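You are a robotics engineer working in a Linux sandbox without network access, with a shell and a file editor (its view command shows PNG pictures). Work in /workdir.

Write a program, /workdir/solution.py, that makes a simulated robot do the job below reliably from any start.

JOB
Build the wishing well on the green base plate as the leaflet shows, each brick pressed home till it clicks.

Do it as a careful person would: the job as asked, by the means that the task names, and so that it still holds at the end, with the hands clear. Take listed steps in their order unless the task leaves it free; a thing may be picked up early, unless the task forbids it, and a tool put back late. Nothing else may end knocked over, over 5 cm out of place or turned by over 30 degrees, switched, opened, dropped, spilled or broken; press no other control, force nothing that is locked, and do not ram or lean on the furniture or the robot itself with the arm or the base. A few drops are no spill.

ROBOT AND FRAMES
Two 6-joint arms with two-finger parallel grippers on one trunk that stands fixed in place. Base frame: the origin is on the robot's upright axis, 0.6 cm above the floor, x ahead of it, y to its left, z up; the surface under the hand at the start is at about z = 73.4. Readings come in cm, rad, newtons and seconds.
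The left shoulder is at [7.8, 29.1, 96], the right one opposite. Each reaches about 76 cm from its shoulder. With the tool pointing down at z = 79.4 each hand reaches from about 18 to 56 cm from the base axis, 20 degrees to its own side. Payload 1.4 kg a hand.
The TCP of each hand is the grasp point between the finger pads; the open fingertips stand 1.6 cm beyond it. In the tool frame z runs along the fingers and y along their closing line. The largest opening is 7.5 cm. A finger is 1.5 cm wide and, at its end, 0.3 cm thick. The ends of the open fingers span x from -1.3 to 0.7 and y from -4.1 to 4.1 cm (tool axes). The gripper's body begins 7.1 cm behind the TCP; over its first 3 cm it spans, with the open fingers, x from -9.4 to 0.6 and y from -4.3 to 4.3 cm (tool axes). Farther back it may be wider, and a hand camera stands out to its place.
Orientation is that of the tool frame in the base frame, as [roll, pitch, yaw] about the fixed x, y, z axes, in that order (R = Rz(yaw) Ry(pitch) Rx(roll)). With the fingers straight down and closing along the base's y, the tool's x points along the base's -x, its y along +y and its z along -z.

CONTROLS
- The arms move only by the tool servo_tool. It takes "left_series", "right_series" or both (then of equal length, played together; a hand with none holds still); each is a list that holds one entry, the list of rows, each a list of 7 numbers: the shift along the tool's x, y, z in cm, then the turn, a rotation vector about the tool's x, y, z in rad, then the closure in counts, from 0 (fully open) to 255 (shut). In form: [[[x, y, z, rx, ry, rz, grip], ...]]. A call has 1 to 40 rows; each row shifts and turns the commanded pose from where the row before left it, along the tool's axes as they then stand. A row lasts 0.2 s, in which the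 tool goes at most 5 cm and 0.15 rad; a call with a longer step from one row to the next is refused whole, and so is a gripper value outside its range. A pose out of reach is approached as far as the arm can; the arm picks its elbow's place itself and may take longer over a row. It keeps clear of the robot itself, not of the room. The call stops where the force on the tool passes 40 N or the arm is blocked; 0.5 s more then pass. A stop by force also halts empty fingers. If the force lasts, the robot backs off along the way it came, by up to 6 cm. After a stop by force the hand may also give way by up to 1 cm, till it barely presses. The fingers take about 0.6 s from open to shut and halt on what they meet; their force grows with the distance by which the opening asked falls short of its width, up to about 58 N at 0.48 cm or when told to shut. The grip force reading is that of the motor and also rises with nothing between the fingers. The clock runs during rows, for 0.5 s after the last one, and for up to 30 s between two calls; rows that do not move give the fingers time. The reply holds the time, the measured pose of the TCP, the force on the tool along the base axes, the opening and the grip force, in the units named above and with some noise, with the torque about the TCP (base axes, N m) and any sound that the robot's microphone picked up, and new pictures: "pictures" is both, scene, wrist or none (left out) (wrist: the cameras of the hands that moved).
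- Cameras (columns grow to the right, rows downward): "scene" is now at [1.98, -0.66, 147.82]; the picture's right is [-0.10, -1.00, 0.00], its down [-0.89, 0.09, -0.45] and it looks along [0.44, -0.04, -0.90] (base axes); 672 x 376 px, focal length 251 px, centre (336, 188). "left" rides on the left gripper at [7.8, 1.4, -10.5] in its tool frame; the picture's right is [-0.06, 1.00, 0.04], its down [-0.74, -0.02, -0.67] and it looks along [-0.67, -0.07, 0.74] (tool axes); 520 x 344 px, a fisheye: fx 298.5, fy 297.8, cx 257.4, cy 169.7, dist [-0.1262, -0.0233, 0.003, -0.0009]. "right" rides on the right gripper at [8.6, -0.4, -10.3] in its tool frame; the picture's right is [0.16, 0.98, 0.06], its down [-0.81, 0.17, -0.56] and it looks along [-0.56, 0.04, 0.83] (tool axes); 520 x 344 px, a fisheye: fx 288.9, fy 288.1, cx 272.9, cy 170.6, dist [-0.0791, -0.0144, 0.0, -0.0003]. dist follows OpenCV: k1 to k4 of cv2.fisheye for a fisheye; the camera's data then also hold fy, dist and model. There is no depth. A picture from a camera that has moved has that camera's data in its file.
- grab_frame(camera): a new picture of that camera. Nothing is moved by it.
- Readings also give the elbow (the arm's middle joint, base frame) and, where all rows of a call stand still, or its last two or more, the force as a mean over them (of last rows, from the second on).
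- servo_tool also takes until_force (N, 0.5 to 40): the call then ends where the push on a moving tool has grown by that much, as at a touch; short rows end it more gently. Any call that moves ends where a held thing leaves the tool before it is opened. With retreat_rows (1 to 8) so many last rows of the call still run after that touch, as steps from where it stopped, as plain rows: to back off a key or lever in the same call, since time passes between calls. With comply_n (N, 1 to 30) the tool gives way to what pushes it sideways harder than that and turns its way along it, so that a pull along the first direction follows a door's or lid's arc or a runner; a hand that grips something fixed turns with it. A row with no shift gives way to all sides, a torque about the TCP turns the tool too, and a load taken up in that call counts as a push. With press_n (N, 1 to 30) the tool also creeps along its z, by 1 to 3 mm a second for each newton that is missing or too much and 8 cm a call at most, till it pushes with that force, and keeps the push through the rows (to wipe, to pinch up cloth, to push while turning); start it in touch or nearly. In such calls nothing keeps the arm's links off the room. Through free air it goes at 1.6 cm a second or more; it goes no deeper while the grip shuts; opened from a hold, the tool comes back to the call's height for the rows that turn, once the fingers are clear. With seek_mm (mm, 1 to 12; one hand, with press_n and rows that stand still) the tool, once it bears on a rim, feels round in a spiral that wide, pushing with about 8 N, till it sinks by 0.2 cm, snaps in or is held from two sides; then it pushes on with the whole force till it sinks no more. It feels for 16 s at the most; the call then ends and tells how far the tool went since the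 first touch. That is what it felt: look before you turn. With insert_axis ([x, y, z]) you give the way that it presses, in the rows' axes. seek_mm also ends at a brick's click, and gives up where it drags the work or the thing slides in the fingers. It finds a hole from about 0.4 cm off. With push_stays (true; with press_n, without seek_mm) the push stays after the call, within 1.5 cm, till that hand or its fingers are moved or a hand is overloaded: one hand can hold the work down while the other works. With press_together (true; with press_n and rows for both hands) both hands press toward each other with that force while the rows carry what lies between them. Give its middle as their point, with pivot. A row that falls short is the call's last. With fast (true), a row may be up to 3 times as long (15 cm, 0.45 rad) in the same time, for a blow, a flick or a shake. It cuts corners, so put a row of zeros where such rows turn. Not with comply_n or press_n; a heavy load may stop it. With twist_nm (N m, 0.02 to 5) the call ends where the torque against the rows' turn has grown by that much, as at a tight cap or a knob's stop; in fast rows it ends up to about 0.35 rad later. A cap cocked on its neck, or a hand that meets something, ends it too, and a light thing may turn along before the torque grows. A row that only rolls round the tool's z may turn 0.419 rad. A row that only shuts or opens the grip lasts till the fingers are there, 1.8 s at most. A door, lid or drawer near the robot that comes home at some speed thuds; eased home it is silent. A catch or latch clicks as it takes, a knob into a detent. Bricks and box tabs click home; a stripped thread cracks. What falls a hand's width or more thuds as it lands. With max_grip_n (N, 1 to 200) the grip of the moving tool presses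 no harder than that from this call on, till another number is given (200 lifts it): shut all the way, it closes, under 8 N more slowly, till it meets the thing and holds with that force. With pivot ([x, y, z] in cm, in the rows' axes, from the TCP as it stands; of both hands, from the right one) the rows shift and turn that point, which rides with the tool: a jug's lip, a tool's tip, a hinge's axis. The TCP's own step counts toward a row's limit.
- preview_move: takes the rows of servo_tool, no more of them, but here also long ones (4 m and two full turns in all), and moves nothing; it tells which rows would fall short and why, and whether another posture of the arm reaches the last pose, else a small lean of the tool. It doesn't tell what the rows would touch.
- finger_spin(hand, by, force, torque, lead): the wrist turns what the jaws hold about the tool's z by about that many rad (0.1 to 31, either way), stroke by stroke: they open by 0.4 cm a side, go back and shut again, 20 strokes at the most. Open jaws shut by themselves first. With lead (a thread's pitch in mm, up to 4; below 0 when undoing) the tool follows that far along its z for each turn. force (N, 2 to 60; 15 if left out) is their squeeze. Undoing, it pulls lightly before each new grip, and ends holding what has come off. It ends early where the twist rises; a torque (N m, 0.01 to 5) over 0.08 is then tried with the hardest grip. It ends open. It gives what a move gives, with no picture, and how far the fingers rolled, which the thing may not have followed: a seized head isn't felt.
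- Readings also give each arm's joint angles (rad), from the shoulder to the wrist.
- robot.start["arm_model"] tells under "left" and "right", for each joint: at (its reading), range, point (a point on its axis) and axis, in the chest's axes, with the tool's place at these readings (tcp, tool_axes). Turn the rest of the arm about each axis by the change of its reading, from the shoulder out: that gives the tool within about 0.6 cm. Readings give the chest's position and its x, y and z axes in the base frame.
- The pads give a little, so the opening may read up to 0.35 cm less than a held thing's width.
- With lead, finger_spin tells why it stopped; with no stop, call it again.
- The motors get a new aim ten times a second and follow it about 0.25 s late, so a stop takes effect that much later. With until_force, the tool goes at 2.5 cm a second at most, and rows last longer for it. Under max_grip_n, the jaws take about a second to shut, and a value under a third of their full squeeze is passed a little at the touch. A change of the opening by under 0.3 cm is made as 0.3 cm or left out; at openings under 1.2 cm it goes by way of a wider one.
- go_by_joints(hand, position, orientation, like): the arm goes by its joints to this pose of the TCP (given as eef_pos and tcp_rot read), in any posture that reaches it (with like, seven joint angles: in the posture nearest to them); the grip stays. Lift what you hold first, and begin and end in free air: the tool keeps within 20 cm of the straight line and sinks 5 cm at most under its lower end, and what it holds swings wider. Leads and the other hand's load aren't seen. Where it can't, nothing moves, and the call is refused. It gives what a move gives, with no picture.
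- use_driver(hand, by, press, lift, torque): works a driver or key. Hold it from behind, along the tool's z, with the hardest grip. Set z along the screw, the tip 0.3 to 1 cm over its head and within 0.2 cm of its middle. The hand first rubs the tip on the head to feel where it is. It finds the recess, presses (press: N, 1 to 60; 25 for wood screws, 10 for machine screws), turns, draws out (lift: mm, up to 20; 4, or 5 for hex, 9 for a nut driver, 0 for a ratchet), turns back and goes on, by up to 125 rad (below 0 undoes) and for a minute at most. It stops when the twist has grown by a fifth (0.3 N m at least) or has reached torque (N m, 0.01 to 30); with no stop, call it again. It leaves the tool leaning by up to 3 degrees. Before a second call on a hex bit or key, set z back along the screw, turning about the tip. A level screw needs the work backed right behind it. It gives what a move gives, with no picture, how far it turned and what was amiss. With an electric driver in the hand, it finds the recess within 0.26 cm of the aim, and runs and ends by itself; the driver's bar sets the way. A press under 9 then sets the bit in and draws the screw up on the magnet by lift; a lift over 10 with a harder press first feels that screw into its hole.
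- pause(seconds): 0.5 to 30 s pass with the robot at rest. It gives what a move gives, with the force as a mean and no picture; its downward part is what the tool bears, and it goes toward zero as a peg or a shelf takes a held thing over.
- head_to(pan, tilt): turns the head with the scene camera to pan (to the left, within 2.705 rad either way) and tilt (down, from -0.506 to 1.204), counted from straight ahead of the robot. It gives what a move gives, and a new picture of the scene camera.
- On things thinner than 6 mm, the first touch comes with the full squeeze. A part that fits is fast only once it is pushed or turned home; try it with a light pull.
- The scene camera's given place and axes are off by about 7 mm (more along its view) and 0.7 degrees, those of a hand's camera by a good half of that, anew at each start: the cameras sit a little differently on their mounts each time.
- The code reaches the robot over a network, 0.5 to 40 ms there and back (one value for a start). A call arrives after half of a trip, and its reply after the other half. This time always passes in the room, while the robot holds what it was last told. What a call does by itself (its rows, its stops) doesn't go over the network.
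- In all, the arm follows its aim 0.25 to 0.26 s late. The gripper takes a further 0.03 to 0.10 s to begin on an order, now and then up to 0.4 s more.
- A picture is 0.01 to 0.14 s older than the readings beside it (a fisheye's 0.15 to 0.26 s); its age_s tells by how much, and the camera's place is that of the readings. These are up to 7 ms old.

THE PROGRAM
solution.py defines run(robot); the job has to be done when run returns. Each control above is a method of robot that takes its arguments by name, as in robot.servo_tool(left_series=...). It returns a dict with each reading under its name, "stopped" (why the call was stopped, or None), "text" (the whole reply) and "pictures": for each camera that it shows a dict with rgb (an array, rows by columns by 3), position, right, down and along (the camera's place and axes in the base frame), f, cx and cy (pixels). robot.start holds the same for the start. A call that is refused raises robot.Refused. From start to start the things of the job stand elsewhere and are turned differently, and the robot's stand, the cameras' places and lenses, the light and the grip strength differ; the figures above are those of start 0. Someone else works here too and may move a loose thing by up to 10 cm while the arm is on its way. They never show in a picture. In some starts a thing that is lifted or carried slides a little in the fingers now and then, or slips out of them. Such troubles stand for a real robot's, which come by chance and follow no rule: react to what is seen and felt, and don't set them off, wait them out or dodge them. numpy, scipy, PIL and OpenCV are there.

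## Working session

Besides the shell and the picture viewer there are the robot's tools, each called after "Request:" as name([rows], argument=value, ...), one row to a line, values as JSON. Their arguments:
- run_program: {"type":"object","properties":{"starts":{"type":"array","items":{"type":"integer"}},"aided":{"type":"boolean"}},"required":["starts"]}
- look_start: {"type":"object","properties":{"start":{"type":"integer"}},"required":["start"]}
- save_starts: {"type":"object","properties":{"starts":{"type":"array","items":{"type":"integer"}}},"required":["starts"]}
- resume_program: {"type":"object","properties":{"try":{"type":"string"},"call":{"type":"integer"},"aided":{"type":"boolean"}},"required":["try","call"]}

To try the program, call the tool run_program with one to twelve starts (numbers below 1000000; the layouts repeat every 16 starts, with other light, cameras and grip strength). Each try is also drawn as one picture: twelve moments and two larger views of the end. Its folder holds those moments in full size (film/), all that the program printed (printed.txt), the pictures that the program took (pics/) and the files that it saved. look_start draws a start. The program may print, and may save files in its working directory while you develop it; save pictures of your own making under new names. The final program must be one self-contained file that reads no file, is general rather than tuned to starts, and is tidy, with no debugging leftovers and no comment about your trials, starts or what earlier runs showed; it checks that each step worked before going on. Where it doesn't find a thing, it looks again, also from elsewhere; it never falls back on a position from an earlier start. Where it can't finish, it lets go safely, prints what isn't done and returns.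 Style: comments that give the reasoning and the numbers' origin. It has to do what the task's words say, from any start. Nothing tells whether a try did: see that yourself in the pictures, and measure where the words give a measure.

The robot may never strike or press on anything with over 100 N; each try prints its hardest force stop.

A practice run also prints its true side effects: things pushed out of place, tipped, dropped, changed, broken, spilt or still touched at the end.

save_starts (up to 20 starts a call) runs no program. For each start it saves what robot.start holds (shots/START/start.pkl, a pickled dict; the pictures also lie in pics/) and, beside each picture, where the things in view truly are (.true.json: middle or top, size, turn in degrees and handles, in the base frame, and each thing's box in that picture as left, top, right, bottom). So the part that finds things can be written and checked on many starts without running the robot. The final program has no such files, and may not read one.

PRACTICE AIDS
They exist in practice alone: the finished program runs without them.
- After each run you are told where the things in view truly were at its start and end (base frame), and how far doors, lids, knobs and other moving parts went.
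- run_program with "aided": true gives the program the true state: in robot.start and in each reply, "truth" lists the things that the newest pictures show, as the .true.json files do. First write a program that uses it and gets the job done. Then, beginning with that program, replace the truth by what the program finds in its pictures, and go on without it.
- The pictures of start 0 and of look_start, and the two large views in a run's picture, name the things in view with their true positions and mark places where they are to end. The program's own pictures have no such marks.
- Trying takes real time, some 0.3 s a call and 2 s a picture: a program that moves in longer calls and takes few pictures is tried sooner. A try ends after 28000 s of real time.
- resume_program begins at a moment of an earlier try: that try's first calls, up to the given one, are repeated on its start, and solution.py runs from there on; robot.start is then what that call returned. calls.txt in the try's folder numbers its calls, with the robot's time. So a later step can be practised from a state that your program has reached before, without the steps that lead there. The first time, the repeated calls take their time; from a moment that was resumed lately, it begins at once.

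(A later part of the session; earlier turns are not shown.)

```bash
cd /workdir; sed -n 860,1340p final.py
```

```text
        self.sounds = []
        self.read(robot.start)
        self.aim, self.adrift = self.stated, False
        picture = robot.start["pictures"][name]
        self.lens = Lens(picture)
        self.stated_mount = self.mount = inv(self.stated) @ camera_pose(picture)

    def read(self, reply):
        turn = Rotation.from_euler("xyz", reply[self.name + "_tcp_rot"])
        self.stated = pose(turn.as_matrix(), reply[self.name + "_eef_pos"])
        self.q = posture(self.side, self.stated)
        self.opening = reply[self.name + "_opening"]
        self.support = reply[self.name + "_contact_force"][2]
        self.sounds += re.findall("click|pop", str(reply.get("heard")))

    @property
    def pose(self):
        return tool_pose(self.side, self.q + self.bias)

    def angles(self, T):
        """What the joints read with the tool truly at T."""
        return posture(self.side, T) - self.bias

    def leeway(self, T):
        q = posture(self.side, T)
        return min(leeway(q), leeway(q - self.bias))

    def play(self, postures=(), pace=2.0, still=0, pictures="none"):
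        """Moves the aim through these joint angles at that pace (cm a row), then waits."""
        closure, rows, aims = int(round(255 * (1 - self.gap / WIDEST))), [], [self.aim]
        for q in postures:
            start = posture(self.side, aims[-1])
            end = np.clip(q + self.sag, LOWEST - 0.03, HIGHEST + 0.03)
            step = offset(aims[-1], tool_pose(self.side, end))
            count = int(max(norm(step[:3]) / pace, norm(step[3:]) / 0.12)) + 1
            aims += [tool_pose(self.side, q) for q in np.linspace(start, end, count + 1)[1:]]
        aims += [aims[-1]] * still
        for before, after in zip(aims, aims[1:]):
            rows.append([*map(float, offset(before, after)), closure])
        for first in range(0, len(rows), 40):
            part = rows[first:first + 40]
            reply = self.robot.servo_tool(**{self.name + "_series": [part]}, pictures=pictures)
            self.read(reply)
            self.aim = aims[first + len(part)]
            fell_short = re.search("out of reach|would meet", reply["text"])
            if reply["stopped"] or fell_short:
                self.aim = self.stated
                self.adrift = "now the measured" not in reply["text"]
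                raise Trouble(f"the {self.name} arm stopped ({reply['stopped'] or fell_short[0]})")
        return reply

    def regain_aim(self):
        """Rows count from the last aim, which a broken-off call leaves unknown: this sets it."""
        if self.adrift:
            self.aim = raised(self.stated, 0.5)
            angles = Rotation.from_matrix(self.aim[:3, :3]).as_euler("xyz")
            with suppress(self.robot.Refused):
                self.read(self.robot.go_by_joints(hand=self.name, position=self.aim[:3, 3].tolist(),
                                                  orientation=angles.tolist()))
                self.adrift = False

    def learn_sag(self, before):
        """After a move through free air: what friction does not explain of the lag is sag."""
        lag = posture(self.side, self.aim) - self.q - self.sag
        friction = np.where(np.abs(self.q - before) > 0.003, np.sign(self.q - before) * FRICTION,
                            np.clip(lag, -FRICTION, FRICTION))
        self.sag = self.sag + 0.3 * np.clip(lag - friction, -0.015, 0.015)

    def move(self, *path, pace=2.0):
        """Goes straight from pose to pose, and ends in free air."""
        postures, before = [], self.q
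        start = tool_pose(self.side, posture(self.side, self.aim) - self.sag + self.bias)
        for A, B in zip((start,) + path, path):
            step = offset(A, B)
            shares = np.linspace(0, 1, int(norm(step[:3]) / pace * 1.1) + 2)[1:]
            postures += [self.angles(A @ nudge(step * share)) for share in shares]
        self.play(postures, pace)
        self.learn_sag(([before] + postures)[-2])

    def settle(self, T, free=True):
        """Makes a short, exact move: each joint aims beyond its goal by what friction takes."""
        before, goal = self.q, self.angles(T)
        self.play([goal + np.clip(3 * (goal - before), -FRICTION, FRICTION)], pace=0.9)
        if free:
            self.learn_sag(before)

    def sink(self, T):
        """Lowers the tool to T in steps that press with a few newtons at the most.

        Returns whether something bore it on the way. Friction alone can hold the arm back or
        show as a force, so it takes both signs together."""
        step = 0.7
        for _ in range(14):
            before = self.pose[2, 3] - T[2, 3]
            self.settle(raised(T, max(before - step, 0.7 - step)), free=False)
            left = self.pose[2, 3] - T[2, 3]
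            if left < 0.2:
                break
            if before - left < max(min(step, before) - 0.3, 0.1):
                if self.support > 2.4 or step - (before - left) > 1.3:
                    return True
                step += 0.3
        return False

    def push(self, force, point, q=None, pace=0.6, still=0):
        """Winds the joints' springs up from the angles q, so that the point pushes with just
        that force. Aiming straight beyond it would also push sideways, on so soft a wrist."""
        wrench = np.r_[force, np.cross(point - self.pose[:3, 3], force)]
        torques = jacobian(self.side, self.q + self.bias).T @ wrench
        self.play([(self.q if q is None else q) + torques / STIFFNESS], pace, still)

    def grip(self, gap):
        self.gap = gap
        self.play(still=1)

    def look(self):
        """A picture with the arm at rest."""
        picture = self.play(still=1, pictures="wrist")["pictures"][self.name]
        hand = moved(inv(self.mount), finger_parts(self.opening) + [(PALM, np.eye(4), "palm")])
        return View(picture, self.lens, self.pose @ self.mount, hand)

    def find_mount(self, view):
        """Finds where the camera truly sits from the dark fingers in its picture."""
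        bright = cv2.GaussianBlur(view.rgb, (0, 0), 1).max(2)
        rows, cols = np.array(bright.shape) // 5
        dark = bright < cv2.threshold(bright[rows:-rows, cols:-cols], 0, 1, cv2.THRESH_OTSU)[0]
        fingers, tool = finger_parts(self.opening), inv(self.stated_mount)

        def prior(T):
            return offset(self.stated_mount, inv(T)) / [0.5, 0.5, 0.7, 0.005, 0.005, 0.005]

        palm = [(PALM, tool, "palm")]
        tool = view.fit_outline(fingers, tool, dark & ~green_mask(view), prior, palm)
        return inv(view.fit(fingers, tool, prior, palm)[0])


# --------------------------------------------------------------------------------------
# Finding loose bricks in a hand's picture
# --------------------------------------------------------------------------------------

SHAPES = [[TILE], [LONG], [BEAM], [SLOPE], [PURPLE, GREY], [YELLOW, PINK, WHITE]]
# The range of each colour in the terms of colour_of, wide enough for glare and shadows.
COLOURS = {
    "blue": ((-9, 0.5), (-140, -90), (0.25, 9)),
    "purple": ((-9, 0.2), (-90, -38), (0.22, 9)),
    "pink": ((-1.9, 9), (-38, 35), (0.17, 9)),
    "yellow": ((-9, 9), (55, 105), (0.45, 9)),
    "brown": ((-9, 0.1), (-140, 110), (0, 0.9)),
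    "grey": ((-2.2, 0.2), (-180, 180), (0, 0.26)),
    "white": ((-1.4, 9), (-180, 180), (0, 0.26)),
}
# True bricks give 0.55 to 0.9, white ones less; chance patterns about 0.3 and seldom over 0.45.
FAINT_MATCH, GOOD_MATCH, CLEAR_MATCH = 0.3, 0.4, 0.5
CLEAR_SCORE = 8  # a whole brick in plain view scores 12 to 50, a part of another one under 6


class Brick:
    """A loose brick, with how well its edges matched and how much of a picture it explained."""

    def __init__(self, kind, T, match=1.0, score=0.0):
        self.kind, self.pose, self.match, self.score = kind, T, match, score

    @property
    def middle(self):
        return apply(self.pose, [0, 0, self.kind.height / 2])

    @property
    def bottom(self):
        return apply(self.pose, self.kind.hull)[:, 2].min()

    @property
    def top(self):
        return apply(self.pose, self.kind.hull)[:, 2].max()

    def overlaps(self, other):
        """Whether the two would have to take up the same room."""
        first, second = (apply(b.pose, np.outer(np.linspace(-1, 1, 5), [np.ptp(b.kind.half), 0, 0])
                               + [0, 0, b.kind.height / 2]) for b in (self, other))
        return np.linalg.norm((first[:, None] - second)[..., :2], axis=-1).min() < 2.85


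def busy_spots(view, tray):
    """Places with edges of all directions close together, as studs and corners have them.

    The rim and the wood's grain run one way only, and so drop out."""
    field, frame = view.edges(1), raised(tray.frame, 1.0)
    flat = table_map(view, frame, np.dstack([field, np.linalg.norm(field, axis=-1)]))
    flat = cv2.GaussianBlur(flat, (0, 0), 1.3 / CELL)
    busy = flat[..., 2] - np.hypot(flat[..., 0], flat[..., 1])
    busy[busy < 0.85 * cv2.dilate(busy, np.ones((11, 11)))] = 0  # a peak's flanks
    while busy.max() > 0.13:
        peak = np.unravel_index(busy.argmax(), busy.shape)
        yield apply(frame, [AHEAD[peak], ACROSS[peak], 0.5])
        busy[np.hypot(AHEAD - AHEAD[peak], ACROSS - ACROSS[peak]) < 3] = 0


def resting(kind, R, point, ground):
    """The pose of a brick, turned by R, that rests on the ground with its middle over a point."""
    T = pose(R, point - R @ [0, 0, kind.height / 2])
    return raised(T, ground - Brick(kind, T).bottom)


def match_near(view, kind, T, reach):
    """Searches round T (base frame). Returns the match, and the pose shifted along the ground."""
    match, seen = view.search(alone(kind), inv(view.camera) @ T, reach)
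    eye, before = view.camera[:3, 3], Brick(kind, T).middle
    ray = Brick(kind, view.camera @ seen).middle - eye
    return match, shift(*eye + ray * (before - eye)[2] / min(ray[2], -1) - before) @ T


def right_row(view, kind, T, others=()):
    """A long brick's studs also match when they are a row off. So those poses compete with the
    fitted one, T (camera's frame); a wrong one scores about half as much as the right one."""
    if not kind.long:
        return T
    rivals = []
    for rows in (0, -1, 1):
        start = T @ shift(rows * PITCH, 0, 0)
        prior = near_to(start, [0.3, 0.3, 0.2, 0.02, 0.02, 0.05])
        other, gain = view.fit(alone(kind), start, prior, view.hand + list(others))
        score = gain * view.search(alone(kind), other, 0, view.hand)[0]
        rivals.append((score, other) if rows else (1.15 * score, T))
    return best(rivals)[1]


def colour_of(view, shape, T):
    """Brightness against the surroundings, hue (degrees) and chroma of a shape at T.

    Glare only ever whitens, so the darker and the more colourful pixels are the ones to go by."""
    parts = moved(T, alone(shape))
    low, high = view.window(parts, 1, 12)
    region = np.s_[low[1]:high[1], low[0]:high[0]]
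    body = np.uint8(Drawing(view.lens, 1, (*low, *high), parts).label > 0)
    inside = cv2.erode(body, np.ones((3, 3))) * view.free[region] > 0
    around = (1 - cv2.dilate(body, np.ones((7, 7)))) * view.free[region] > 0
    if min(inside.sum(), around.sum()) < 50:
        return np.full(3, np.nan)
    tone, ground = (np.log(view.balanced[region][zone] + 12) @ OPPONENT.T
                    for zone in (inside, around))
    ground[ground[:, 1] < -0.3, 0] += 1.5  # the green plate is so much darker than the tray
    strength = tone[:, 1:] @ np.median(tone[:, 1:], axis=0)
    red, yellow = tone[strength >= np.percentile(strength, 60), 1:].mean(0)
    return (np.percentile(tone[:, 0], 35) - np.percentile(ground[:, 0], 70),
            np.arctan2(yellow, red) / DEG, np.hypot(red, yellow))


def kind_by_colour(view, kinds, T):
    """Which of these kinds of one shape has the colour that is seen at T (camera's frame)."""
    if view.shows(kinds[0], T) > 0.75:
        colour = colour_of(view, kinds[0], T)
        for kind in kinds:
            low, high = np.transpose(COLOURS[kind.colour])
            if (low <= colour).all() and (colour <= high).all():
                return kind
    return None


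def focused(view, kind):
    """The view, narrowed to the pixels that have about the colour of this kind."""
    _, red, yellow = cv2.split(np.log(cv2.GaussianBlur(view.balanced, (0, 0), 1) + 12) @ OPPONENT.T)
    _, hue, chroma = COLOURS[kind.colour]
    mask = cv2.inRange(np.dstack([np.arctan2(yellow, red) / DEG, np.hypot(red, yellow)]),
                       (hue[0], chroma[0] / 2), (hue[1], chroma[1]))
    return view.narrowed(focus=np.float32(cv2.dilate(cv2.erode(mask, None), np.ones((9, 9))) > 0))


def lacks_studs(view, T):
    """Whether two studs of a 2x2 brick at T fail to show their bores, as on a slope from above."""
    ring, shown = np.array([BORE_R * rot_z(turn * np.pi / 6)[0] for turn in range(13)]), []
    for x, y in product((-PITCH / 2, PITCH / 2), repeat=2):
        points = apply(T, ring + (x, y, PURPLE.top))
        along = np.diff(view.lens.project(points) @ [1, 1j])
        edges = view.sample(view.edges(1) @ [1, 1j], (points[1:] + points[:-1]) / 2)
        shown.append(-np.mean(edges * along.conj() / along).real)
    return norm(T[:3, 3]) < 24 and sorted(shown)[1] < 0.35 * max(shown)  # too fine from afar


def brick_at(view, kinds, point, ground, rest=np.eye(3), lean=0.01):
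    """The brick of this shape that lies about the point, if there is one.

    rest is the turn that lays it on the face to be tried, and lean how far it may be off that."""
    shape = kinds[0]
    reach, step = (4.5, 9 * DEG) if shape.long else (2.2, 22.5 * DEG)
    period = shape.period if abs(rest[2, 2]) > 0.9 else 2 * np.pi
    turns = [rot_z(yaw) @ rest for yaw in np.arange(step / 2, period, step)]
    for reach, needed in ((reach, 0.2), (1.7, 0.27)):  # the second time, in the right perspective
        match, placed = best(match_near(view, shape, resting(shape, R, point, ground), reach)
                             for R in turns)
        point, T = Brick(shape, placed).middle, inv(view.camera) @ placed
        if match < needed or not kind_by_colour(view, kinds, T):
            return None
    prior = near_to(T, [1, 1, 0.5, lean, lean, 0.2], placed[:3, :3])
    T, gain = view.fit(alone(shape), T, prior, view.hand)
    match, kind = view.search(alone(shape), T, 0)[0], kind_by_colour(view, kinds, T)
    height = Brick(shape, view.camera @ T).bottom - ground  # its size tells this to about 0.5 cm
    if match < GOOD_MATCH or not kind or abs(height) > 1.4:
        return None
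    if kind is PURPLE and rest[2, 2] > 0.9 and lacks_studs(view, T):
        return None
    score = (1 - lean) * gain * match ** 2 / (1 + height ** 2 / 4)
    return Brick(kind, view.camera @ T, match, score)


def refitted(view, brick, reach, height_spread):
    """A known brick, fitted to a new picture; its match tells whether it is still about there."""
    kind = brick.kind
    T = inv(view.camera) @ match_near(view, kind, brick.pose, reach)[1]
    prior = near_to(T, [1, 1, height_spread, 0.01, 0.01, 0.1], brick.pose[:3, :3])
    T, gain = view.fit(alone(kind), T, prior, view.hand)
    T = right_row(view, kind, T)
    match = view.search(alone(kind), T, 0)[0]
    return Brick(kind, view.camera @ T, match, gain * match ** 2)


def seen_again(view, old):
    """A known brick, if it is still there. The hand's shadow may dim its edges or spoil its
    colour, but hardly both. It scores less than an equally good find that assumes nothing."""
    brick = refitted(view, old, 1.5, 0.5)
    coloured = kind_by_colour(view, [old.kind], inv(view.camera) @ brick.pose)
    brick.score *= (0.9 if coloured else 0.5) / (1 + (brick.bottom - old.bottom) ** 2 / 4)
    if brick.match > (FAINT_MATCH if coloured else GOOD_MATCH):
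        yield brick


def strays_at(view, kind, point, ground):
    """The ways in which a brick that has fallen or been knocked may be lying about the point.

    The view has to be focused on its colour."""
    about = point + np.array(list(product((-2, 0, 2), (-2, 0, 2), [0])))
    if not view.sample(view.focus, apply(inv(view.camera), about)).any():
        return []
    rests = [np.eye(3), rot_x(90 * DEG)]
    if kind is SLOPE:  # its other side, its back and its slanting face
        rests += [rot_x(-90 * DEG), rot_y(-90 * DEG), rot_y(138 * DEG)]
    else:
        rests += [rot_x(np.pi)] + [rests[1] @ rot_z(45 * DEG)] * (kind.form == "round")
    found = [brick_at(view, [kind], point, ground, rest, 0.15) for rest in rests]
    return [brick for brick in found + [brick_at(view, [kind], point, ground)]
            if brick and brick.match > CLEAR_MATCH and brick.score > CLEAR_SCORE]


def winners(rivals):
    """Of the bricks that are seen in one place, the one that explains most stays."""
    found = []
    for brick in sorted(rivals, key=lambda brick: -brick.score):
        if not any(brick.overlaps(other) for other in found):
            found.append(brick)
    return found


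# --------------------------------------------------------------------------------------
# Room for the hand, and the choice of a grasp
# --------------------------------------------------------------------------------------

class Obstacles:
    """Boxes (pose of the middle, half sizes, whether it is a cylinder) to keep clear of."""

    def __init__(self, boxes):
        self.inverse = np.array([inv(T)[:3] for T, _, _ in boxes])
        self.half = np.array([half for _, half, _ in boxes], float)[:, :, None]
        self.round = np.array([is_round for _, _, is_round in boxes])

    def gaps(self, T, balls):
        """For each box, its distance from the nearest of some balls (x, y, z, radius) at T."""
        local = self.inverse[:, :, :3] @ apply(T, balls[:, :3]).T + self.inverse[:, :, 3:]
        local[self.round, 0] = np.hypot(local[self.round, 0], local[self.round, 1])
        local[self.round, 1] = 0
        beyond = np.abs(local) - self.half
        distance = np.linalg.norm(beyond.clip(0), axis=1) + beyond.max(1).clip(max=0)
        return (distance - balls[:, 3]).min(1)

    def gap(self, T, balls):
        return self.gaps(T, balls).min()


def brick_boxes(kind, T):
    """A brick's body and the block of its studs, which on a round one reach the rim."""
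    is_round, (hx, hy) = kind.form == "round", kind.half
    inset = 0 if is_round else PITCH / 2 - STUD_R
    return [(T @ shift(0, 0, kind.height / 2), (hx, hy, kind.height / 2), is_round),
            (T @ shift(0, 0, kind.top / 2), (hx - inset, hy - inset, kind.top / 2), is_round)]


def brick_balls(kind, T=np.eye(4)):
    """Points all round a brick."""
    (hx, hy), count = kind.half, 7 if kind.long else 3
    points = list(product(np.linspace(-hx, hx, count), (-hy, 0, hy), (0, kind.height)))
    return np.c_[apply(T, points), np.zeros(len(points))]


# The robot's own cross beam, its wider lower part, and the shoulders that it carries.
ROBOT_BOXES = [(shift(0, 0, 69), (14.7, 41, 20), False), (shift(0, 0, 63), (18.5, 41, 20), False),
               *((pose(p=arm_base(side)), (6, 6, 7), True) for side in (1, -1))]


def tray_boxes(tray):
    """The tray's rim, and the leaflet, whose foot is 3 cm behind it and which leans back."""
    hx, hy = tray.half
    leaflet = tray.frame @ shift(hx + 3, 0, -TRAY_FLOOR) @ pose(rot_y(30 * DEG))
    return ([(tray.frame @ shift(way * hx, 0, 0), (0.35, hy, TRAY_RIM), False) for way in (-1, 1)]
            + [(tray.frame @ shift(0, way * hy, 0), (hx, 0.35, TRAY_RIM), False) for way in (-1, 1)]
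            + [(leaflet @ shift(10, 0, 15), (10, hy, 15), False)])


def hand_balls(arm, opening, load=None):
    """The hand as points on the fingers' outer faces and backs and on its load, and as balls
    (with a margin) for the camera, which comes first, and the gripper's body."""
    balls = [(*arm.mount[:3, 3], 3.2), (-4.4, 0, -12, 4.5)]
    balls += [(x, y, -7.6, 1.95) for x in (-8.2, -5.6, -3, -0.4) for y in (-4.5, -1.5, 1.5, 4.5)]
    for up in (0, 0.45, 0.9, 1.4, 2, 3, 4.2, 5.5):
        out = opening / 2 + max(thickness + growth * up for thickness, growth in FINGER_TAPERS)
        across = np.linspace(FINGER_BACK - FINGER_SLANT * up, FINGER_FRONT, 3)
        points = [(x, out) for x in across] + [(across[0], opening / 2)] * (up > 1)
        balls += [(x, way * y, TIP_Z - up, 0) for x, y in points for way in (-1, 1)]
    return np.concatenate([balls, brick_balls(load.kind, load.pose)]) if load else np.array(balls)


# --------------------------------------------------------------------------------------
# The building site: what stands where, and the ways between
# --------------------------------------------------------------------------------------

TABLE_Z = 73.4  # the task's rough figure; the true height is found in the hands' pictures
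BIAS_SPREAD = np.array([1.3, 1.6, 2.2, 2.7, 1.5, 2.2]) * DEG  # makes "2 to 6 degrees" in all


class Site:
    """Knows the arms, the base plate with what is built on it, and the loose bricks."""

    def __init__(self, robot):
        self.robot = robot
        self.arms = Arm(robot, "left", 1), Arm(robot, "right", -1)
        self.working = list(self.arms)  # the arms that are not parked
        self.plate = self.tray = None
        self.well = [(BASE, np.eye(4), 0)]  # as parts, in the base plate's frame
        self.stock = []
        self.astray = None  # the kind of a brick that may lie on any face, and on the plate too
        self.lost = False  # the base plate was not where it was expected
        self.vouched = False  # its pose has been confirmed since the last brick went on

    def well_boxes(self):
        return [box for kind, T, _ in moved(self.plate, self.well) for box in brick_boxes(kind, T)]

    def obstacles(self, *without):
        boxes = ROBOT_BOXES + (tray_boxes(self.tray) + self.well_boxes() if self.tray else [])
        for brick in self.stock:
            if brick not in without:
                boxes += brick_boxes(brick.kind, brick.pose)
        return Obstacles(boxes)

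    def fly(self, arm, goal):
        """Goes up, over all that is in the way, and straight down to the goal."""
        start, obstacles = arm.pose, self.obstacles()
        balls = hand_balls(arm, max(arm.gap, arm.opening), arm.load)
        ends = posture(arm.side, start), posture(arm.side, goal)
        count = int(max(norm((goal - start)[:2, 3]) / 2.2, np.abs(ends[1] - ends[0]).max() / 0.1))
        path = [tool_pose(arm.side, q) for q in np.linspace(*ends, count + 2)]
        heights = np.linspace(start[2, 3], goal[2, 3], len(path))
        if arm.load:  # a brick is carried no higher than need be
            heights[:] = heights.min()
        for i, T in enumerate(path):
            while (heights[i] < TABLE_Z + 30
                   and obstacles.gap(raised(T, heights[i] - T[2, 3]), balls) < 1.6):
                heights[i] += 0.5
        heights = ndimage.maximum_filter1d(heights, 5)  # the lagging arm cuts corners
        path = [raised(T, height - T[2, 3]) for T, height in zip(path, heights)]
        arm.move(*path, goal, pace=3.2)

    def park(self, arm):
        """Takes the hand out to its side, clear of the table and of the scene camera's view."""
        outward = rot_z(1.3 * arm.side)
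        self.fly(arm, pose(outward @ DOWN, arm_base(arm.side) + outward @ [22, 0, -1]))
        self.working.remove(arm)

    def travel(self, arm, goal):
        """Only one arm is over the table at a time, so the two cannot meet."""
        for other in self.working[:]:
            if other is not arm:
                self.park(other)
        self.working = [arm]
        self.fly(arm, goal)
```

```bash
cd /workdir; sed -n 1340,1830p final.py
```

```text
    def gaze(self, arm, point, distance, yaw=None, tilt=0):
        """Takes a picture with the point that far off and above the fingers in the picture,
        or from the nearest such pose that the arm can take."""
        ahead = bearing(arm, point)
        roll = 0 if yaw is None else wrap(yaw - ahead)
        obstacles, balls = self.obstacles(), hand_balls(arm, WIDEST, arm.load)
        choices = product(range(-20, 50, 5), (0, 4, 8, 13, 20), (1, 0.7, 0.4, 0), (0, -0.4, 0.4))
        for lean, further, share, aside in sorted(choices, key=lambda c: (
                abs(c[0] - tilt) / 15) ** 2 + (c[1] / 5) ** 2 + 5 * (1 - c[2]) + 2 * abs(c[3])):
            ray = arm.lens.rays(arm.lens.centre * (1 + aside, 0.55))
            T = (pose(rot_z(ahead + roll * share) @ rot_y(-lean * DEG) @ DOWN, point)
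                 @ shift(*-apply(arm.mount, ray * (distance + further))))
            if (arm.leeway(T) > 0.1 and tool_tip(T)[2] > point[2] + 6
                    and obstacles.gap(T, balls) > 2):
                self.travel(arm, T)
                return arm.look()
        raise Trouble("there is no place to look from")

    def nearest_arm(self, point):
        return min(self.arms, key=lambda arm: norm(point - arm_base(arm.side)))

    def overlook(self):
        """Finds the base plate and the tray with the scene camera."""
        for arm in self.working[:]:
            self.park(arm)
        frame = shift(45, 0, TABLE_Z + TRAY_FLOOR) if self.plate is None else self.plate
        for pan, tilt in ((0, 1.05), (-0.5, 0.95), (0.5, 0.95)):
            picture = self.robot.head_to(pan=pan, tilt=tilt)["pictures"]["scene"]
            view = View(picture, Lens(picture), camera_pose(picture))
            match, plate = green_square(view, frame)
            if match > 0.45:
                self.plate = plate
                return view
        raise Trouble("the green base plate is nowhere to be seen")

    def see_well(self, view, held=(), lean=0.015):
        """Measures the base plate's pose, with all that is built on it, in a hand's picture.

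        Also returns how sure that is: about 1 if it is right, and seldom over 0.8 if not."""
        green, hiding = green_mask(view), view.hand + list(held)

        def fits(start):
            """Rows of studs also match when they are one off, and the green outline may be
            hardly in view. So each gives a first guess, and both have a say in the result."""
            guess = inv(view.camera) @ start
            prior = near_to(guess, [1, 1, 0.7, lean, lean, 0.1])
            by_outline = view.fit_outline(alone(BASE), guess, green, prior,
                                          hiding + moved(guess, self.well[1:]))
            for T in (by_outline, view.search(self.well, guess, 2, hiding)[1]):
                T, gain = view.fit(self.well, T, prior, hiding, steps=(2,))
                sure = (view.search(self.well, T, 0, hiding)[0] + 0.4 * view.outline_share(
                    alone(BASE), T, green, hiding + moved(T, self.well[1:])))
                yield gain * sure, sure, T, prior

        found = list(fits(levelled(self.plate)))
        if best(found)[1] < 0.92:  # the plate is loose, and may have been moved
            square = green_square(view, levelled(self.plate))[1]
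            found += [*fits(square), *fits(pose(self.plate[:3, :3], square[:3, 3]))]
        _, sure, T, prior = best(found)
        return view.camera @ view.fit(self.well, T, prior, hiding, steps=(1,))[0], sure

    def track(self, view, held):
        """Follows the loose base plate in a picture from close by."""
        plate, sure = self.see_well(view, held)
        jump = norm((plate - self.plate)[:2, 3])
        if sure < (0.9 if jump > 0.8 else 0.4 if self.vouched else 0.7 + 0.25 * jump):
            self.lost = True
            raise Trouble("the base plate is not where it was")
        self.plate, self.vouched = plate, True

    def relocate(self, arm):
        """Looks for the base plate from so far off that all of it is in view."""
        held = moved(inv(arm.mount) @ arm.load.pose, alone(arm.load.kind)) if arm.load else ()
        sights = []
        for across, tilt in ((0, 0), (10, -15), (-10, 15)):
            view = self.gaze(arm, self.plate[:3, 3] + (0, across, 0), 33, tilt=tilt)
            sights.append(self.see_well(view, held)[::-1])
            if sights[-1][0] > 0.88:
                break
        sure, plate = best(sights)
        if sure > 0.65:
            self.plate, self.lost, self.vouched = levelled(plate), False, True

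    def get_bearings(self):
        """Finds each joint's bias, and the base plate's pose, from pictures of the level plate.

        The postures differ widely, so that each joint shows in them."""
        scene = self.overlook()
        self.tray, sights = Tray(scene, self.plate), []
        for arm in sorted(self.arms, key=lambda arm: -norm(self.plate[:3, 3] - arm_base(arm.side))):
            arm.gap, mounts = 5.1, []
            for roll, tilt, distance in ((0, -15, 33), (1.2, 0, 22), (0, 30, 26), (-1.2, 0, 22)):
                middle = self.plate[:3, 3]
                view = self.gaze(arm, middle, distance, bearing(arm, middle) + roll, tilt)
                mounts.append(offset(arm.stated_mount, arm.find_mount(view)))
                sights.append((arm, arm.q, inv(view.camera) @ self.see_well(view, lean=0.07)[0]))
            arm.mount = arm.stated_mount @ nudge(np.median(mounts, axis=0))
        eye = scene.camera[:3, 3]
        sight_line = (self.plate[:3, 3] - eye) / norm(self.plate[:3, 3] - eye)

        def errors(x):
            plate, bias = pose(rot_z(x[3]), x[:3]), dict(zip(self.arms, x[4:].reshape(2, 6)))
            misfits = [offset(plate, tool_pose(arm.side, q + bias[arm]) @ arm.mount @ seen)
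                       / [0.12, 0.12, 0.15, 0.006, 0.006, 0.005] for arm, q, seen in sights]
            return np.r_[np.ravel(misfits), (x[4:].reshape(2, 6) / BIAS_SPREAD).ravel(),
                         np.cross(x[:3] - eye, sight_line) / 1.2]

        fit = least_squares(errors, np.r_[self.plate[:3, 3], yaw_of(self.plate), np.zeros(12)],
                            x_scale="jac", loss="soft_l1")
        fit = least_squares(errors, fit.x, x_scale="jac", loss="cauchy", f_scale=2)
        if np.sum(np.abs(fit.fun[:6 * len(sights)]).reshape(-1, 6).max(1) > 7) > 1:
            raise Trouble("the pictures of the base plate disagree")
        for arm, bias in zip(self.arms, fit.x[4:].reshape(2, 6)):
            arm.bias = bias
        # The tray is measured anew, at the true height and with the plate as its landmark.
        seen_at = eye + sight_line * (fit.x[2] - eye[2]) / sight_line[2]
        scene.camera = shift(*fit.x[:3] - seen_at) @ scene.camera
        self.plate = pose(rot_z(fit.x[3]), fit.x[:3])
        self.tray = Tray(scene, self.plate)

    def on_plate(self, point):
        return np.abs(apply(inv(self.plate), point)[:2]).max() < 7

    def bricks_about(self, view, wanted):
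        """The bricks that may be lying at the wanted places of the tray and the table."""
        view = view.narrowed(moved(inv(view.camera) @ self.plate, self.well[1:]))
        spots, found = list(busy_spots(view, self.tray)), []
        narrow = self.astray and focused(view, self.astray)
        spots += [brick.middle for brick in self.stock
                  if all(norm((brick.middle - spot)[:2]) > 1.5 for spot in spots)]
        for point in spots:
            if wanted(point) and not self.on_plate(point):
                ground = self.tray.ground(point)
                found += filter(None, (brick_at(view, kinds, point, ground) for kinds in SHAPES))
                found += strays_at(narrow, self.astray, point, ground) if narrow else []
        # The table's edge is not known for sure, but beyond it lie the floor's patterns.
        return [brick for brick in found
                if brick.match > 0.55 or self.tray.from_edge(brick.middle) > -1]

    def strays_on_plate(self, view, wanted, known):
        """The same for the base plate. There a brick counts by what the well leaves unexplained.

        Before bricks of its own colour it shows few edges, which a known one is let off."""
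        obstacles = Obstacles(self.well_boxes())
        spots = [apply(T, [x, y, kind.top + 1]) for kind, T, _ in self.well
                 for x, y in product(*(np.arange(PITCH - h, h, 2 * PITCH) for h in kind.half))]
        spots = [spot for spot in spots if wanted(apply(self.plate, spot))
                 and obstacles.gap(self.plate, np.array([[*spot, 0]])) > -0.3]
        if not (self.astray and spots and view.shows(BASE, inv(view.camera) @ self.plate) > 0.4):
            return
        plate, sure = self.see_well(view)
        if sure < 0.65:
            return
        T = inv(view.camera) @ plate
        bare, narrow = view.compare(self.well, T, view.hand, 1)[0], focused(view, self.astray)
        for brick in known + [brick for point in apply(plate, spots)
                              for brick in strays_at(narrow, self.astray, point, point[2] - 1)]:
            parts = self.well + moved(inv(plate) @ brick.pose, alone(brick.kind))
            gain = view.compare(parts, T, view.hand, 1)[0] - bare
            score = gain * brick.match ** 2
            if score > 0.25 * brick.score and (gain / 2 if brick in known else score) > CLEAR_SCORE:
                yield Brick(brick.kind, brick.pose, brick.match, score)

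    def scan(self, view, around=None):
        """Brings the list of loose bricks up to date with a picture, or its part round a point."""
        def wanted(point):
            ray = point - view.camera[:3, 3]
            return (norm(ray) < 40 and self.tray.inset(point) > -20
                    and apply(inv(self.tray.frame), point)[0] < self.tray.half[0] + 2
                    and (-ray[2] > 0.5 * norm(ray) if around is None else norm(point - around) < 9))

        on_ground, on_plate = [], []
        for old in self.stock[:]:
            T = inv(view.camera) @ old.pose
            if wanted(old.middle) and norm(T[:3, 3]) < 27 and view.shows(old.kind, T) > 0.9:
                self.stock.remove(old)  # in plain view, it has to be seen again or it is gone
                (on_plate if self.on_plate(old.middle) else on_ground).extend(seen_again(view, old))
        found = winners([*self.bricks_about(view, wanted), *on_ground,
                         *self.strays_on_plate(view, wanted, on_plate)])
        for old in self.stock[:]:
            rivals = [new for new in found if new.overlaps(old)]
            if any(new.kind is old.kind or new.score > old.score for new in rivals):
                self.stock.remove(old)
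            else:
                found = [new for new in found if new not in rivals]
        self.stock += found

    def sweep(self, points, distance, turn=0.0, enough=lambda: False):
        """Looks at points with the nearer hand, turned by that much against the tray."""
        for point in points:
            if enough():
                return
            arm = self.nearest_arm(point)
            arm.gap = WIDEST
            self.scan(self.gaze(arm, point, distance, yaw_of(self.tray.frame) + turn, -10))


# --------------------------------------------------------------------------------------
# Which hand takes a brick, how, and by which way it gets to its seat
# --------------------------------------------------------------------------------------

# How high the fingertips hold a brick over its underside: the grey ones so that the fingers
# clear the tile, the flat ones as high as still gives a hold.
HOLD = {TILE: 0.3, BEAM: 0.15, SLOPE: 0.35, LONG: 0.95, GREY: 0.95}
USUAL_HOLD = 0.7
RELAY_HOLD = {TILE: 0.12, BEAM: 0.15, SLOPE: 0.15}  # a slope may be taken by its low edge
STEEPEST = 38  # degrees of tilt; beyond it the gripper's body or the camera meets the table
LOOSE = 4.2  # the opening that lets go of a brick: half a centimetre a side
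RELAY_COST = 4.0  # of setting a brick down on the way, against the costs of awkward poses

# T is the tool's pose in the brick's frame. With a skew, the fingers come that much askew and
# turn the brick as they close, which gains reach.
Grasp = namedtuple("Grasp", "arm T tilt skew")
# The grasp, and either the seat on the base plate or a pose in the tray to set the brick down at.
Move = namedtuple("Move", "cost brick grasp seat spot")
NO_MOVE = Move(np.inf, None, None, None, None)


def tip_corners(T):
    return apply(T, [[FINGER_FRONT, 0, TIP_Z], [FINGER_BACK, 0, TIP_Z]])


def grasp_pose(kind, yaw, tilt, hold):
    """The pads' middle comes over the brick's middle (a slope's lies toward its high end)."""
    middle = -0.4 * np.cos(yaw) ** 2 * (kind is SLOPE), 0, 0
    T = pose(rot_z(yaw) @ rot_y(-tilt * DEG) @ DOWN, middle) @ shift(0.2, 0, 0.5 - TIP_Z)
    return raised(T, hold - tip_corners(T)[:, 2].min())


@cache
def grasps(arms, kind, to_seat):
    """The ways to hold an upright brick. For a relay it may be held less well than to seat it."""
    count = 16 if kind.form == "round" else 2 if kind.period > 2 else 4
    tilts, skews, hold = range(-10, 30, 5), [0], HOLD.get(kind, USUAL_HOLD)
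    if not to_seat:
        tilts, hold = (-25, -10, 0, 10, 20, 25, 30), RELAY_HOLD.get(kind, USUAL_HOLD)
        skews = [0] if kind.form == "round" else [0, -12, 12, -24, 24]
        count = 4 if kind is SLOPE else count
    return [Grasp(arm, grasp_pose(kind, turn * 2 * np.pi / count, tilt, hold), tilt, skew)
            for arm, turn, tilt, skew in product(arms, range(count), tilts, skews)]


def righting_grasps(arms, brick):
    """The ways to hold a toppled brick, so that tilting the hand turns it toward upright."""
    kind = brick.kind
    count = 16 if kind.form == "round" else 2 if kind.long else 4
    for turn, tilt in product(range(count), range(-175, 180, 5)):
        R = rot_z(turn * 2 * np.pi / count) @ rot_y(-tilt * DEG) @ DOWN
        T = brick.pose @ pose(R, 0.4 * kind.height * UP) @ shift(0.2, 0, 0.5 - TIP_Z)
        if T[2, 2] < -0.7 and abs(T[2, 1]) < 0.5:
            T = raised(T, max(brick.bottom + 0.15 - tip_corners(T)[:, 2].min(), 0))
            yield from (Grasp(arm, inv(brick.pose) @ T, tilt, 0) for arm in arms)


def leaning(kind, grasp):
    """How a brick leans as it is set down with this grasp; it falls the rest of the way."""
    excess = grasp.tilt - np.clip(grasp.tilt, -STEEPEST, STEEPEST)
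    return resting(kind, rot(grasp.T[:3, 1] * excess * DEG), np.zeros(3), 0)


def approach(brick, grasp):
    """The tool's pose for taking the brick."""
    return brick.pose @ pose(rot_z(grasp.skew * DEG)) @ grasp.T


class Planner:
    """Rates poses of the hands; a cost of 1 is a slight awkwardness."""

    def __init__(self, site):
        self.site, self.body = site, Obstacles(ROBOT_BOXES)
        self.balls = {arm: hand_balls(arm, LOOSE) for arm in site.arms}
        # The tool's poses at which something went wrong. Each is entered before it is tried,
        # and taken out again if all goes well.
        self.failures = []

    def forgive_seats(self):
        """What went wrong in seating one brick says nothing about the next one."""
        self.failures = [T for T in self.failures if not self.site.on_plate(T[:3, 3])]

    def cost(self, arm, T, obstacles, bound=np.inf, strain=1):
        spare = min(arm.leeway(T), arm.leeway(raised(T, 4)))
        if spare < 0:
            return np.inf
        *_, lean, roll = angles = arm.angles(T)
        cost = strain * (max(0.4 - spare, 0) / 0.22) ** 2 + lean ** 2 + 0.15 * roll ** 2
        cost += sum(3 for other in self.failures if np.abs(other - T).max(0) @ [2, 2, 2, 0.2] < 2)
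        if cost >= bound:
            return np.inf
        balls = self.balls[arm]
        lowest = (apply(T, balls[:, :3])[:, 2] - balls[:, 3])[balls[:, 3] > 0].min()
        gap = min(obstacles.gap(T, balls), lowest - self.site.plate[2, 3])
        if gap < -0.15:
            return np.inf
        # The robot may stop a gripper that, going by the readings, comes within 1.2 cm of its body.
        gap = min(gap, self.body.gap(tool_pose(arm.side, angles), balls[1:]) - 1.2)
        # More room than is needed still counts a little: the tray's rim is known only to 1 cm.
        return cost + (max(0.7 - gap, 0) / 0.35) ** 2 + max(2 - gap, 0) / 3

    def pick_cost(self, brick, grasp, obstacles, bound=np.inf):
        T = approach(brick, grasp)
        ideal = 10 if brick.kind.height > 1 else 0  # at 10 degrees a push puts no load on the wrist
        slant = abs(grasp.tilt - ideal) / 16  # large on a toppled brick, yet room must still count
        cost = slant * min(slant, 4) + (grasp.skew / 10) ** 2 + (T[2, 1] / 0.15) ** 2
        return np.inf if cost >= bound else cost + self.cost(grasp.arm, T, obstacles, bound - cost)

    def endings(self, kind, seats):
        """(cost, grasp, seat) for each grasp with which a seat can be filled, the best first.

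        The fingers stay over the base plate, so no loose brick is in their way."""
        obstacles, found = self.site.obstacles(*self.site.stock), []
        turns = [pose(rot_z(turn)) for turn in np.arange(0, 6.2, kind.period)]
        seats = [seat @ turn for seat in seats for turn in turns]
        for grasp in grasps(self.site.arms, kind, True):
            # An arm near the end of its range presses askew and drags the base plate.
            costs = [self.cost(grasp.arm, self.site.plate @ seat @ grasp.T, obstacles, strain=2)
                     for seat in seats]
            if min(costs) < np.inf:
                found.append((min(costs), grasp, seats[np.argmin(costs)]))
        return ranked(found)

    def direct(self, brick, endings, obstacles, bound=np.inf):
        """The best way straight to a seat, if it costs less than the bound."""
        move = NO_MOVE
        for cost, grasp, seat in endings:
            if cost < bound:
                cost += self.pick_cost(brick, grasp, obstacles, bound - cost)
            if cost < bound:
                move, bound = Move(cost, brick, grasp, seat, None), cost
        return move

    def set_downs(self, kind, arm, T, obstacles):
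        """(cost, the brick's pose) for free places to set down a brick, held with the tool at T."""
        tray, balls = self.site.tray, brick_balls(kind)
        hx, hy = tray.half
        rows, columns = np.arange(3.5 - hx - tray.strip, hx - 3, 2), np.arange(4 - hy, hy - 3, 3)
        for x, y in product(rows, columns):
            spot = apply(tray.frame, [x, y, 0])
            spot[2] = tray.ground(spot)
            if (norm(spot - arm_base(arm.side)) > 65
                    or obstacles.gap(pose(p=spot), np.zeros((1, 4))) < 3):
                continue
            for roll in np.linspace(-1.6, 1.6, 9):
                B = pose(rot_z(bearing(arm, spot) + roll - yaw_of(T[:3, :3] @ DOWN)), spot)
                cost = self.cost(arm, B @ T, obstacles)
                if cost < np.inf:
                    room = min(obstacles.gap(B, balls), tray.from_edge(apply(B, kind.hull)) - 0.5)
                    if room > 1:
                        yield cost + 3 * max(2.2 - room, 0) ** 2, B

    def picks(self, arms, brick, obstacles, bound=np.inf):
        """(cost, grasp) for the ways to take a brick up at all, the best first."""
        toppled = tilt_of(brick.pose) > 20 * DEG
        ways = righting_grasps(arms, brick) if toppled else grasps(arms, brick.kind, False)
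        found = [(self.pick_cost(brick, grasp, obstacles, bound), grasp) for grasp in ways]
        return ranked(entry for entry in found if entry[0] < bound)

    def relay(self, arms, brick, endings, bound):
        """The best way by a free spot, from which a hand can take the brick to its seat."""
        move, obstacles = NO_MOVE, self.site.obstacles(brick)
        for first, grasp in self.picks(arms, brick, obstacles, bound - RELAY_COST)[:2]:
            lean = leaning(brick.kind, grasp)
            spots = self.set_downs(brick.kind, grasp.arm, lean @ grasp.T, obstacles)
            ways = [(RELAY_COST + first + second + norm(B[:3, 3] - brick.middle) / 40, B)
                    for second, B in spots]
            for cost, B in ranked(ways):
                onward = self.direct(Brick(brick.kind, B), endings, obstacles, bound - cost).cost
                # If no spot leads straight on, the brick goes to where both hands get at it.
                cost += min(onward, 30 + abs(B[1, 3]) / 5)
                if cost < bound:
                    move, bound = Move(cost, brick, grasp, None, B @ lean), cost
        return move

    def choose(self, bricks, seats, arm=None):
        """The best next move for any of these bricks of one kind (and for this arm)."""
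        endings = self.endings(bricks[0].kind, seats)
        if not endings:
            raise Trouble("no hand gets at the seat")
        arms = (arm,) if arm else self.site.arms
        own = [ending for ending in endings if ending[1].arm in arms]
        move = cheapest(self.direct(brick, own, self.site.obstacles(brick)) for brick in bricks)
        for brick in bricks:
            if move.cost > RELAY_COST + endings[0][0] + 1:
                move = cheapest([move, self.relay(arms, brick, endings, move.cost)])
        return move

    def touch(self, point, obstacles):
        """The arm, if any, and its tool's pose for putting the fingertips on a point. Turned
        sideways and reaching out, the hand gets about 8 cm farther than in a grasp."""
        touches = [(np.inf, None, None)]
        for arm, roll, pitch in product(self.site.arms, (0, -1, 1, -1.6, 1.6), range(0, 55, 5)):
            R = rot_z(bearing(arm, point)) @ rot_y(-pitch * DEG) @ rot_z(roll) @ DOWN
            T = pose(R, point) @ shift(0, 0, -TIP_Z)
            touches.append((self.cost(arm, T, obstacles) + (pitch / 25) ** 2, arm, T))
        return cheapest(touches)[1:]

    def rake(self, brick):
        """For a brick too far off or too hemmed in to be grasped: the arm, the tool's pose with
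        the fingertips on top of it, and the way to draw it."""
        obstacles, balls = self.site.obstacles(brick), brick_balls(brick.kind, brick.pose)
        tray, top = self.site.tray, np.r_[brick.middle[:2], balls[:, 2].max()]
        ways = [(np.inf, None)]
        arm, T = self.touch(top, obstacles)
        for heading in np.arange(12) * 30 * DEG if arm else ():
            for length in range(2, 13, 2):
                way = rot_z(heading) @ [length, 0, 0]
                crowd = max(0.8 - obstacles.gap(shift(*way), balls), 0)
                if crowd > 1 or tray.inset(top + way) < min(tray.inset(top), -5):
                    break
                drawn = Brick(brick.kind, shift(*way) @ brick.pose)
                picks = self.picks((arm,), drawn, obstacles, 8)
                onward = picks[0][0] if picks else norm(top + way - arm_base(arm.side)) / 2
                ways.append((onward + length / 4 + 2 * crowd, way))
        way = cheapest(ways)[1]
        if way is None:
            self.site.stock.remove(brick)  # a new look may show it better
            raise Trouble(f"no hand gets at the {brick.kind.name}")
        return arm, T, way

    def eased_by(self, way, kind, seats):
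        """Whether the seats are out of reach, or much less awkward with the base plate shifted."""
        site, costs = self.site, []
        for site.plate in (shift(*way) @ site.plate, site.plate):
            endings = self.endings(kind, seats)
            costs.append(endings[0][0] if endings else np.inf)
        return costs[0] + 2 <= costs[1]

    def face_plate(self):
        """The bare plate has no front. This chooses the one that suits the arms better."""
        site, totals = self.site, []
        plates = [site.plate, site.plate @ pose(rot_z(np.pi / 2))]
        for site.plate in plates:
            totals.append(0)
            for _, kind, seat in LEAFLET:
                if kind in (LONG, GREY, BEAM, SLOPE):
                    endings = self.endings(kind, [seat])
                    costs = [min((cost + ((grasp.tilt - 10) / 16) ** 2 for cost, grasp, _ in endings
                                  if grasp.arm is arm), default=100) for arm in site.arms]
                    totals[-1] += min(costs) + min(max(costs), min(costs) + RELAY_COST)
                site.well.append((kind, seat, len(site.well)))
            del site.well[1:]
        site.plate = plates[np.argmin(totals)]


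# --------------------------------------------------------------------------------------
# Building
# --------------------------------------------------------------------------------------

BEARING_DOWN = 3.0  # N; enough to find the studs, and little enough to slide on them
# Pressing forces (N). The arm bends under load and cocks a brick that it holds, so the hardest
# presses are left to the fingertips, under which the brick is free to lie flat. Calls stop at 40.
PRESSES_HELD, PRESSES_FREE = (9, 16, 23), (13, 25, 36)
# Ways to search the table: the camera's distance, pictures in a row, and the hand's turn.
SEARCHES = ((28, 5, 0.0), (22, 7, 0.8), (24, 6, -0.8))
DRAW = 1.6  # a base plate too far off is drawn nearer by this, of which friction takes about half


def clicked(arm):
    """A brick clicks as it goes home, and pops if it comes loose again."""
    return arm.sounds.count("click") > arm.sounds.count("pop")


class Builder:
    def __init__(self, robot):
        self.robot, self.site = robot, Site(robot)
        self.planner = Planner(self.site)
        self.to_do = list(LEAFLET)
        self.pending = None  # the move whose brick has touched its studs, but is not yet home
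        self.presses = 0  # how often that brick has been pressed from above
        self.searches = 0  # how often the brick that is due has been searched for
        self.draws = 0  # how often the base plate has been drawn nearer
        self.last_seen = self.origin = None  # its last known place, and its pose when it was taken

    # ---- Finding and taking a brick ----

    def find(self, kind):
        """The loose bricks of a kind. A missing one is looked for, each time from elsewhere."""
        site, tray = self.site, self.site.tray

        def known(match=0.0):
            return [brick for brick in site.stock if brick.kind is kind and brick.match > match]

        needed = sum(entry[1] is kind for entry in self.to_do)
        if site.astray is not kind:
            site.astray = None
        if len(known()) < needed:
            distance, count, turn = SEARCHES[self.searches % len(SEARCHES)]
            site.astray = kind if self.searches else site.astray
            self.searches += 1
            goal = len(known(CLEAR_MATCH)) + needed - len(known())
            hx, hy = tray.half
```

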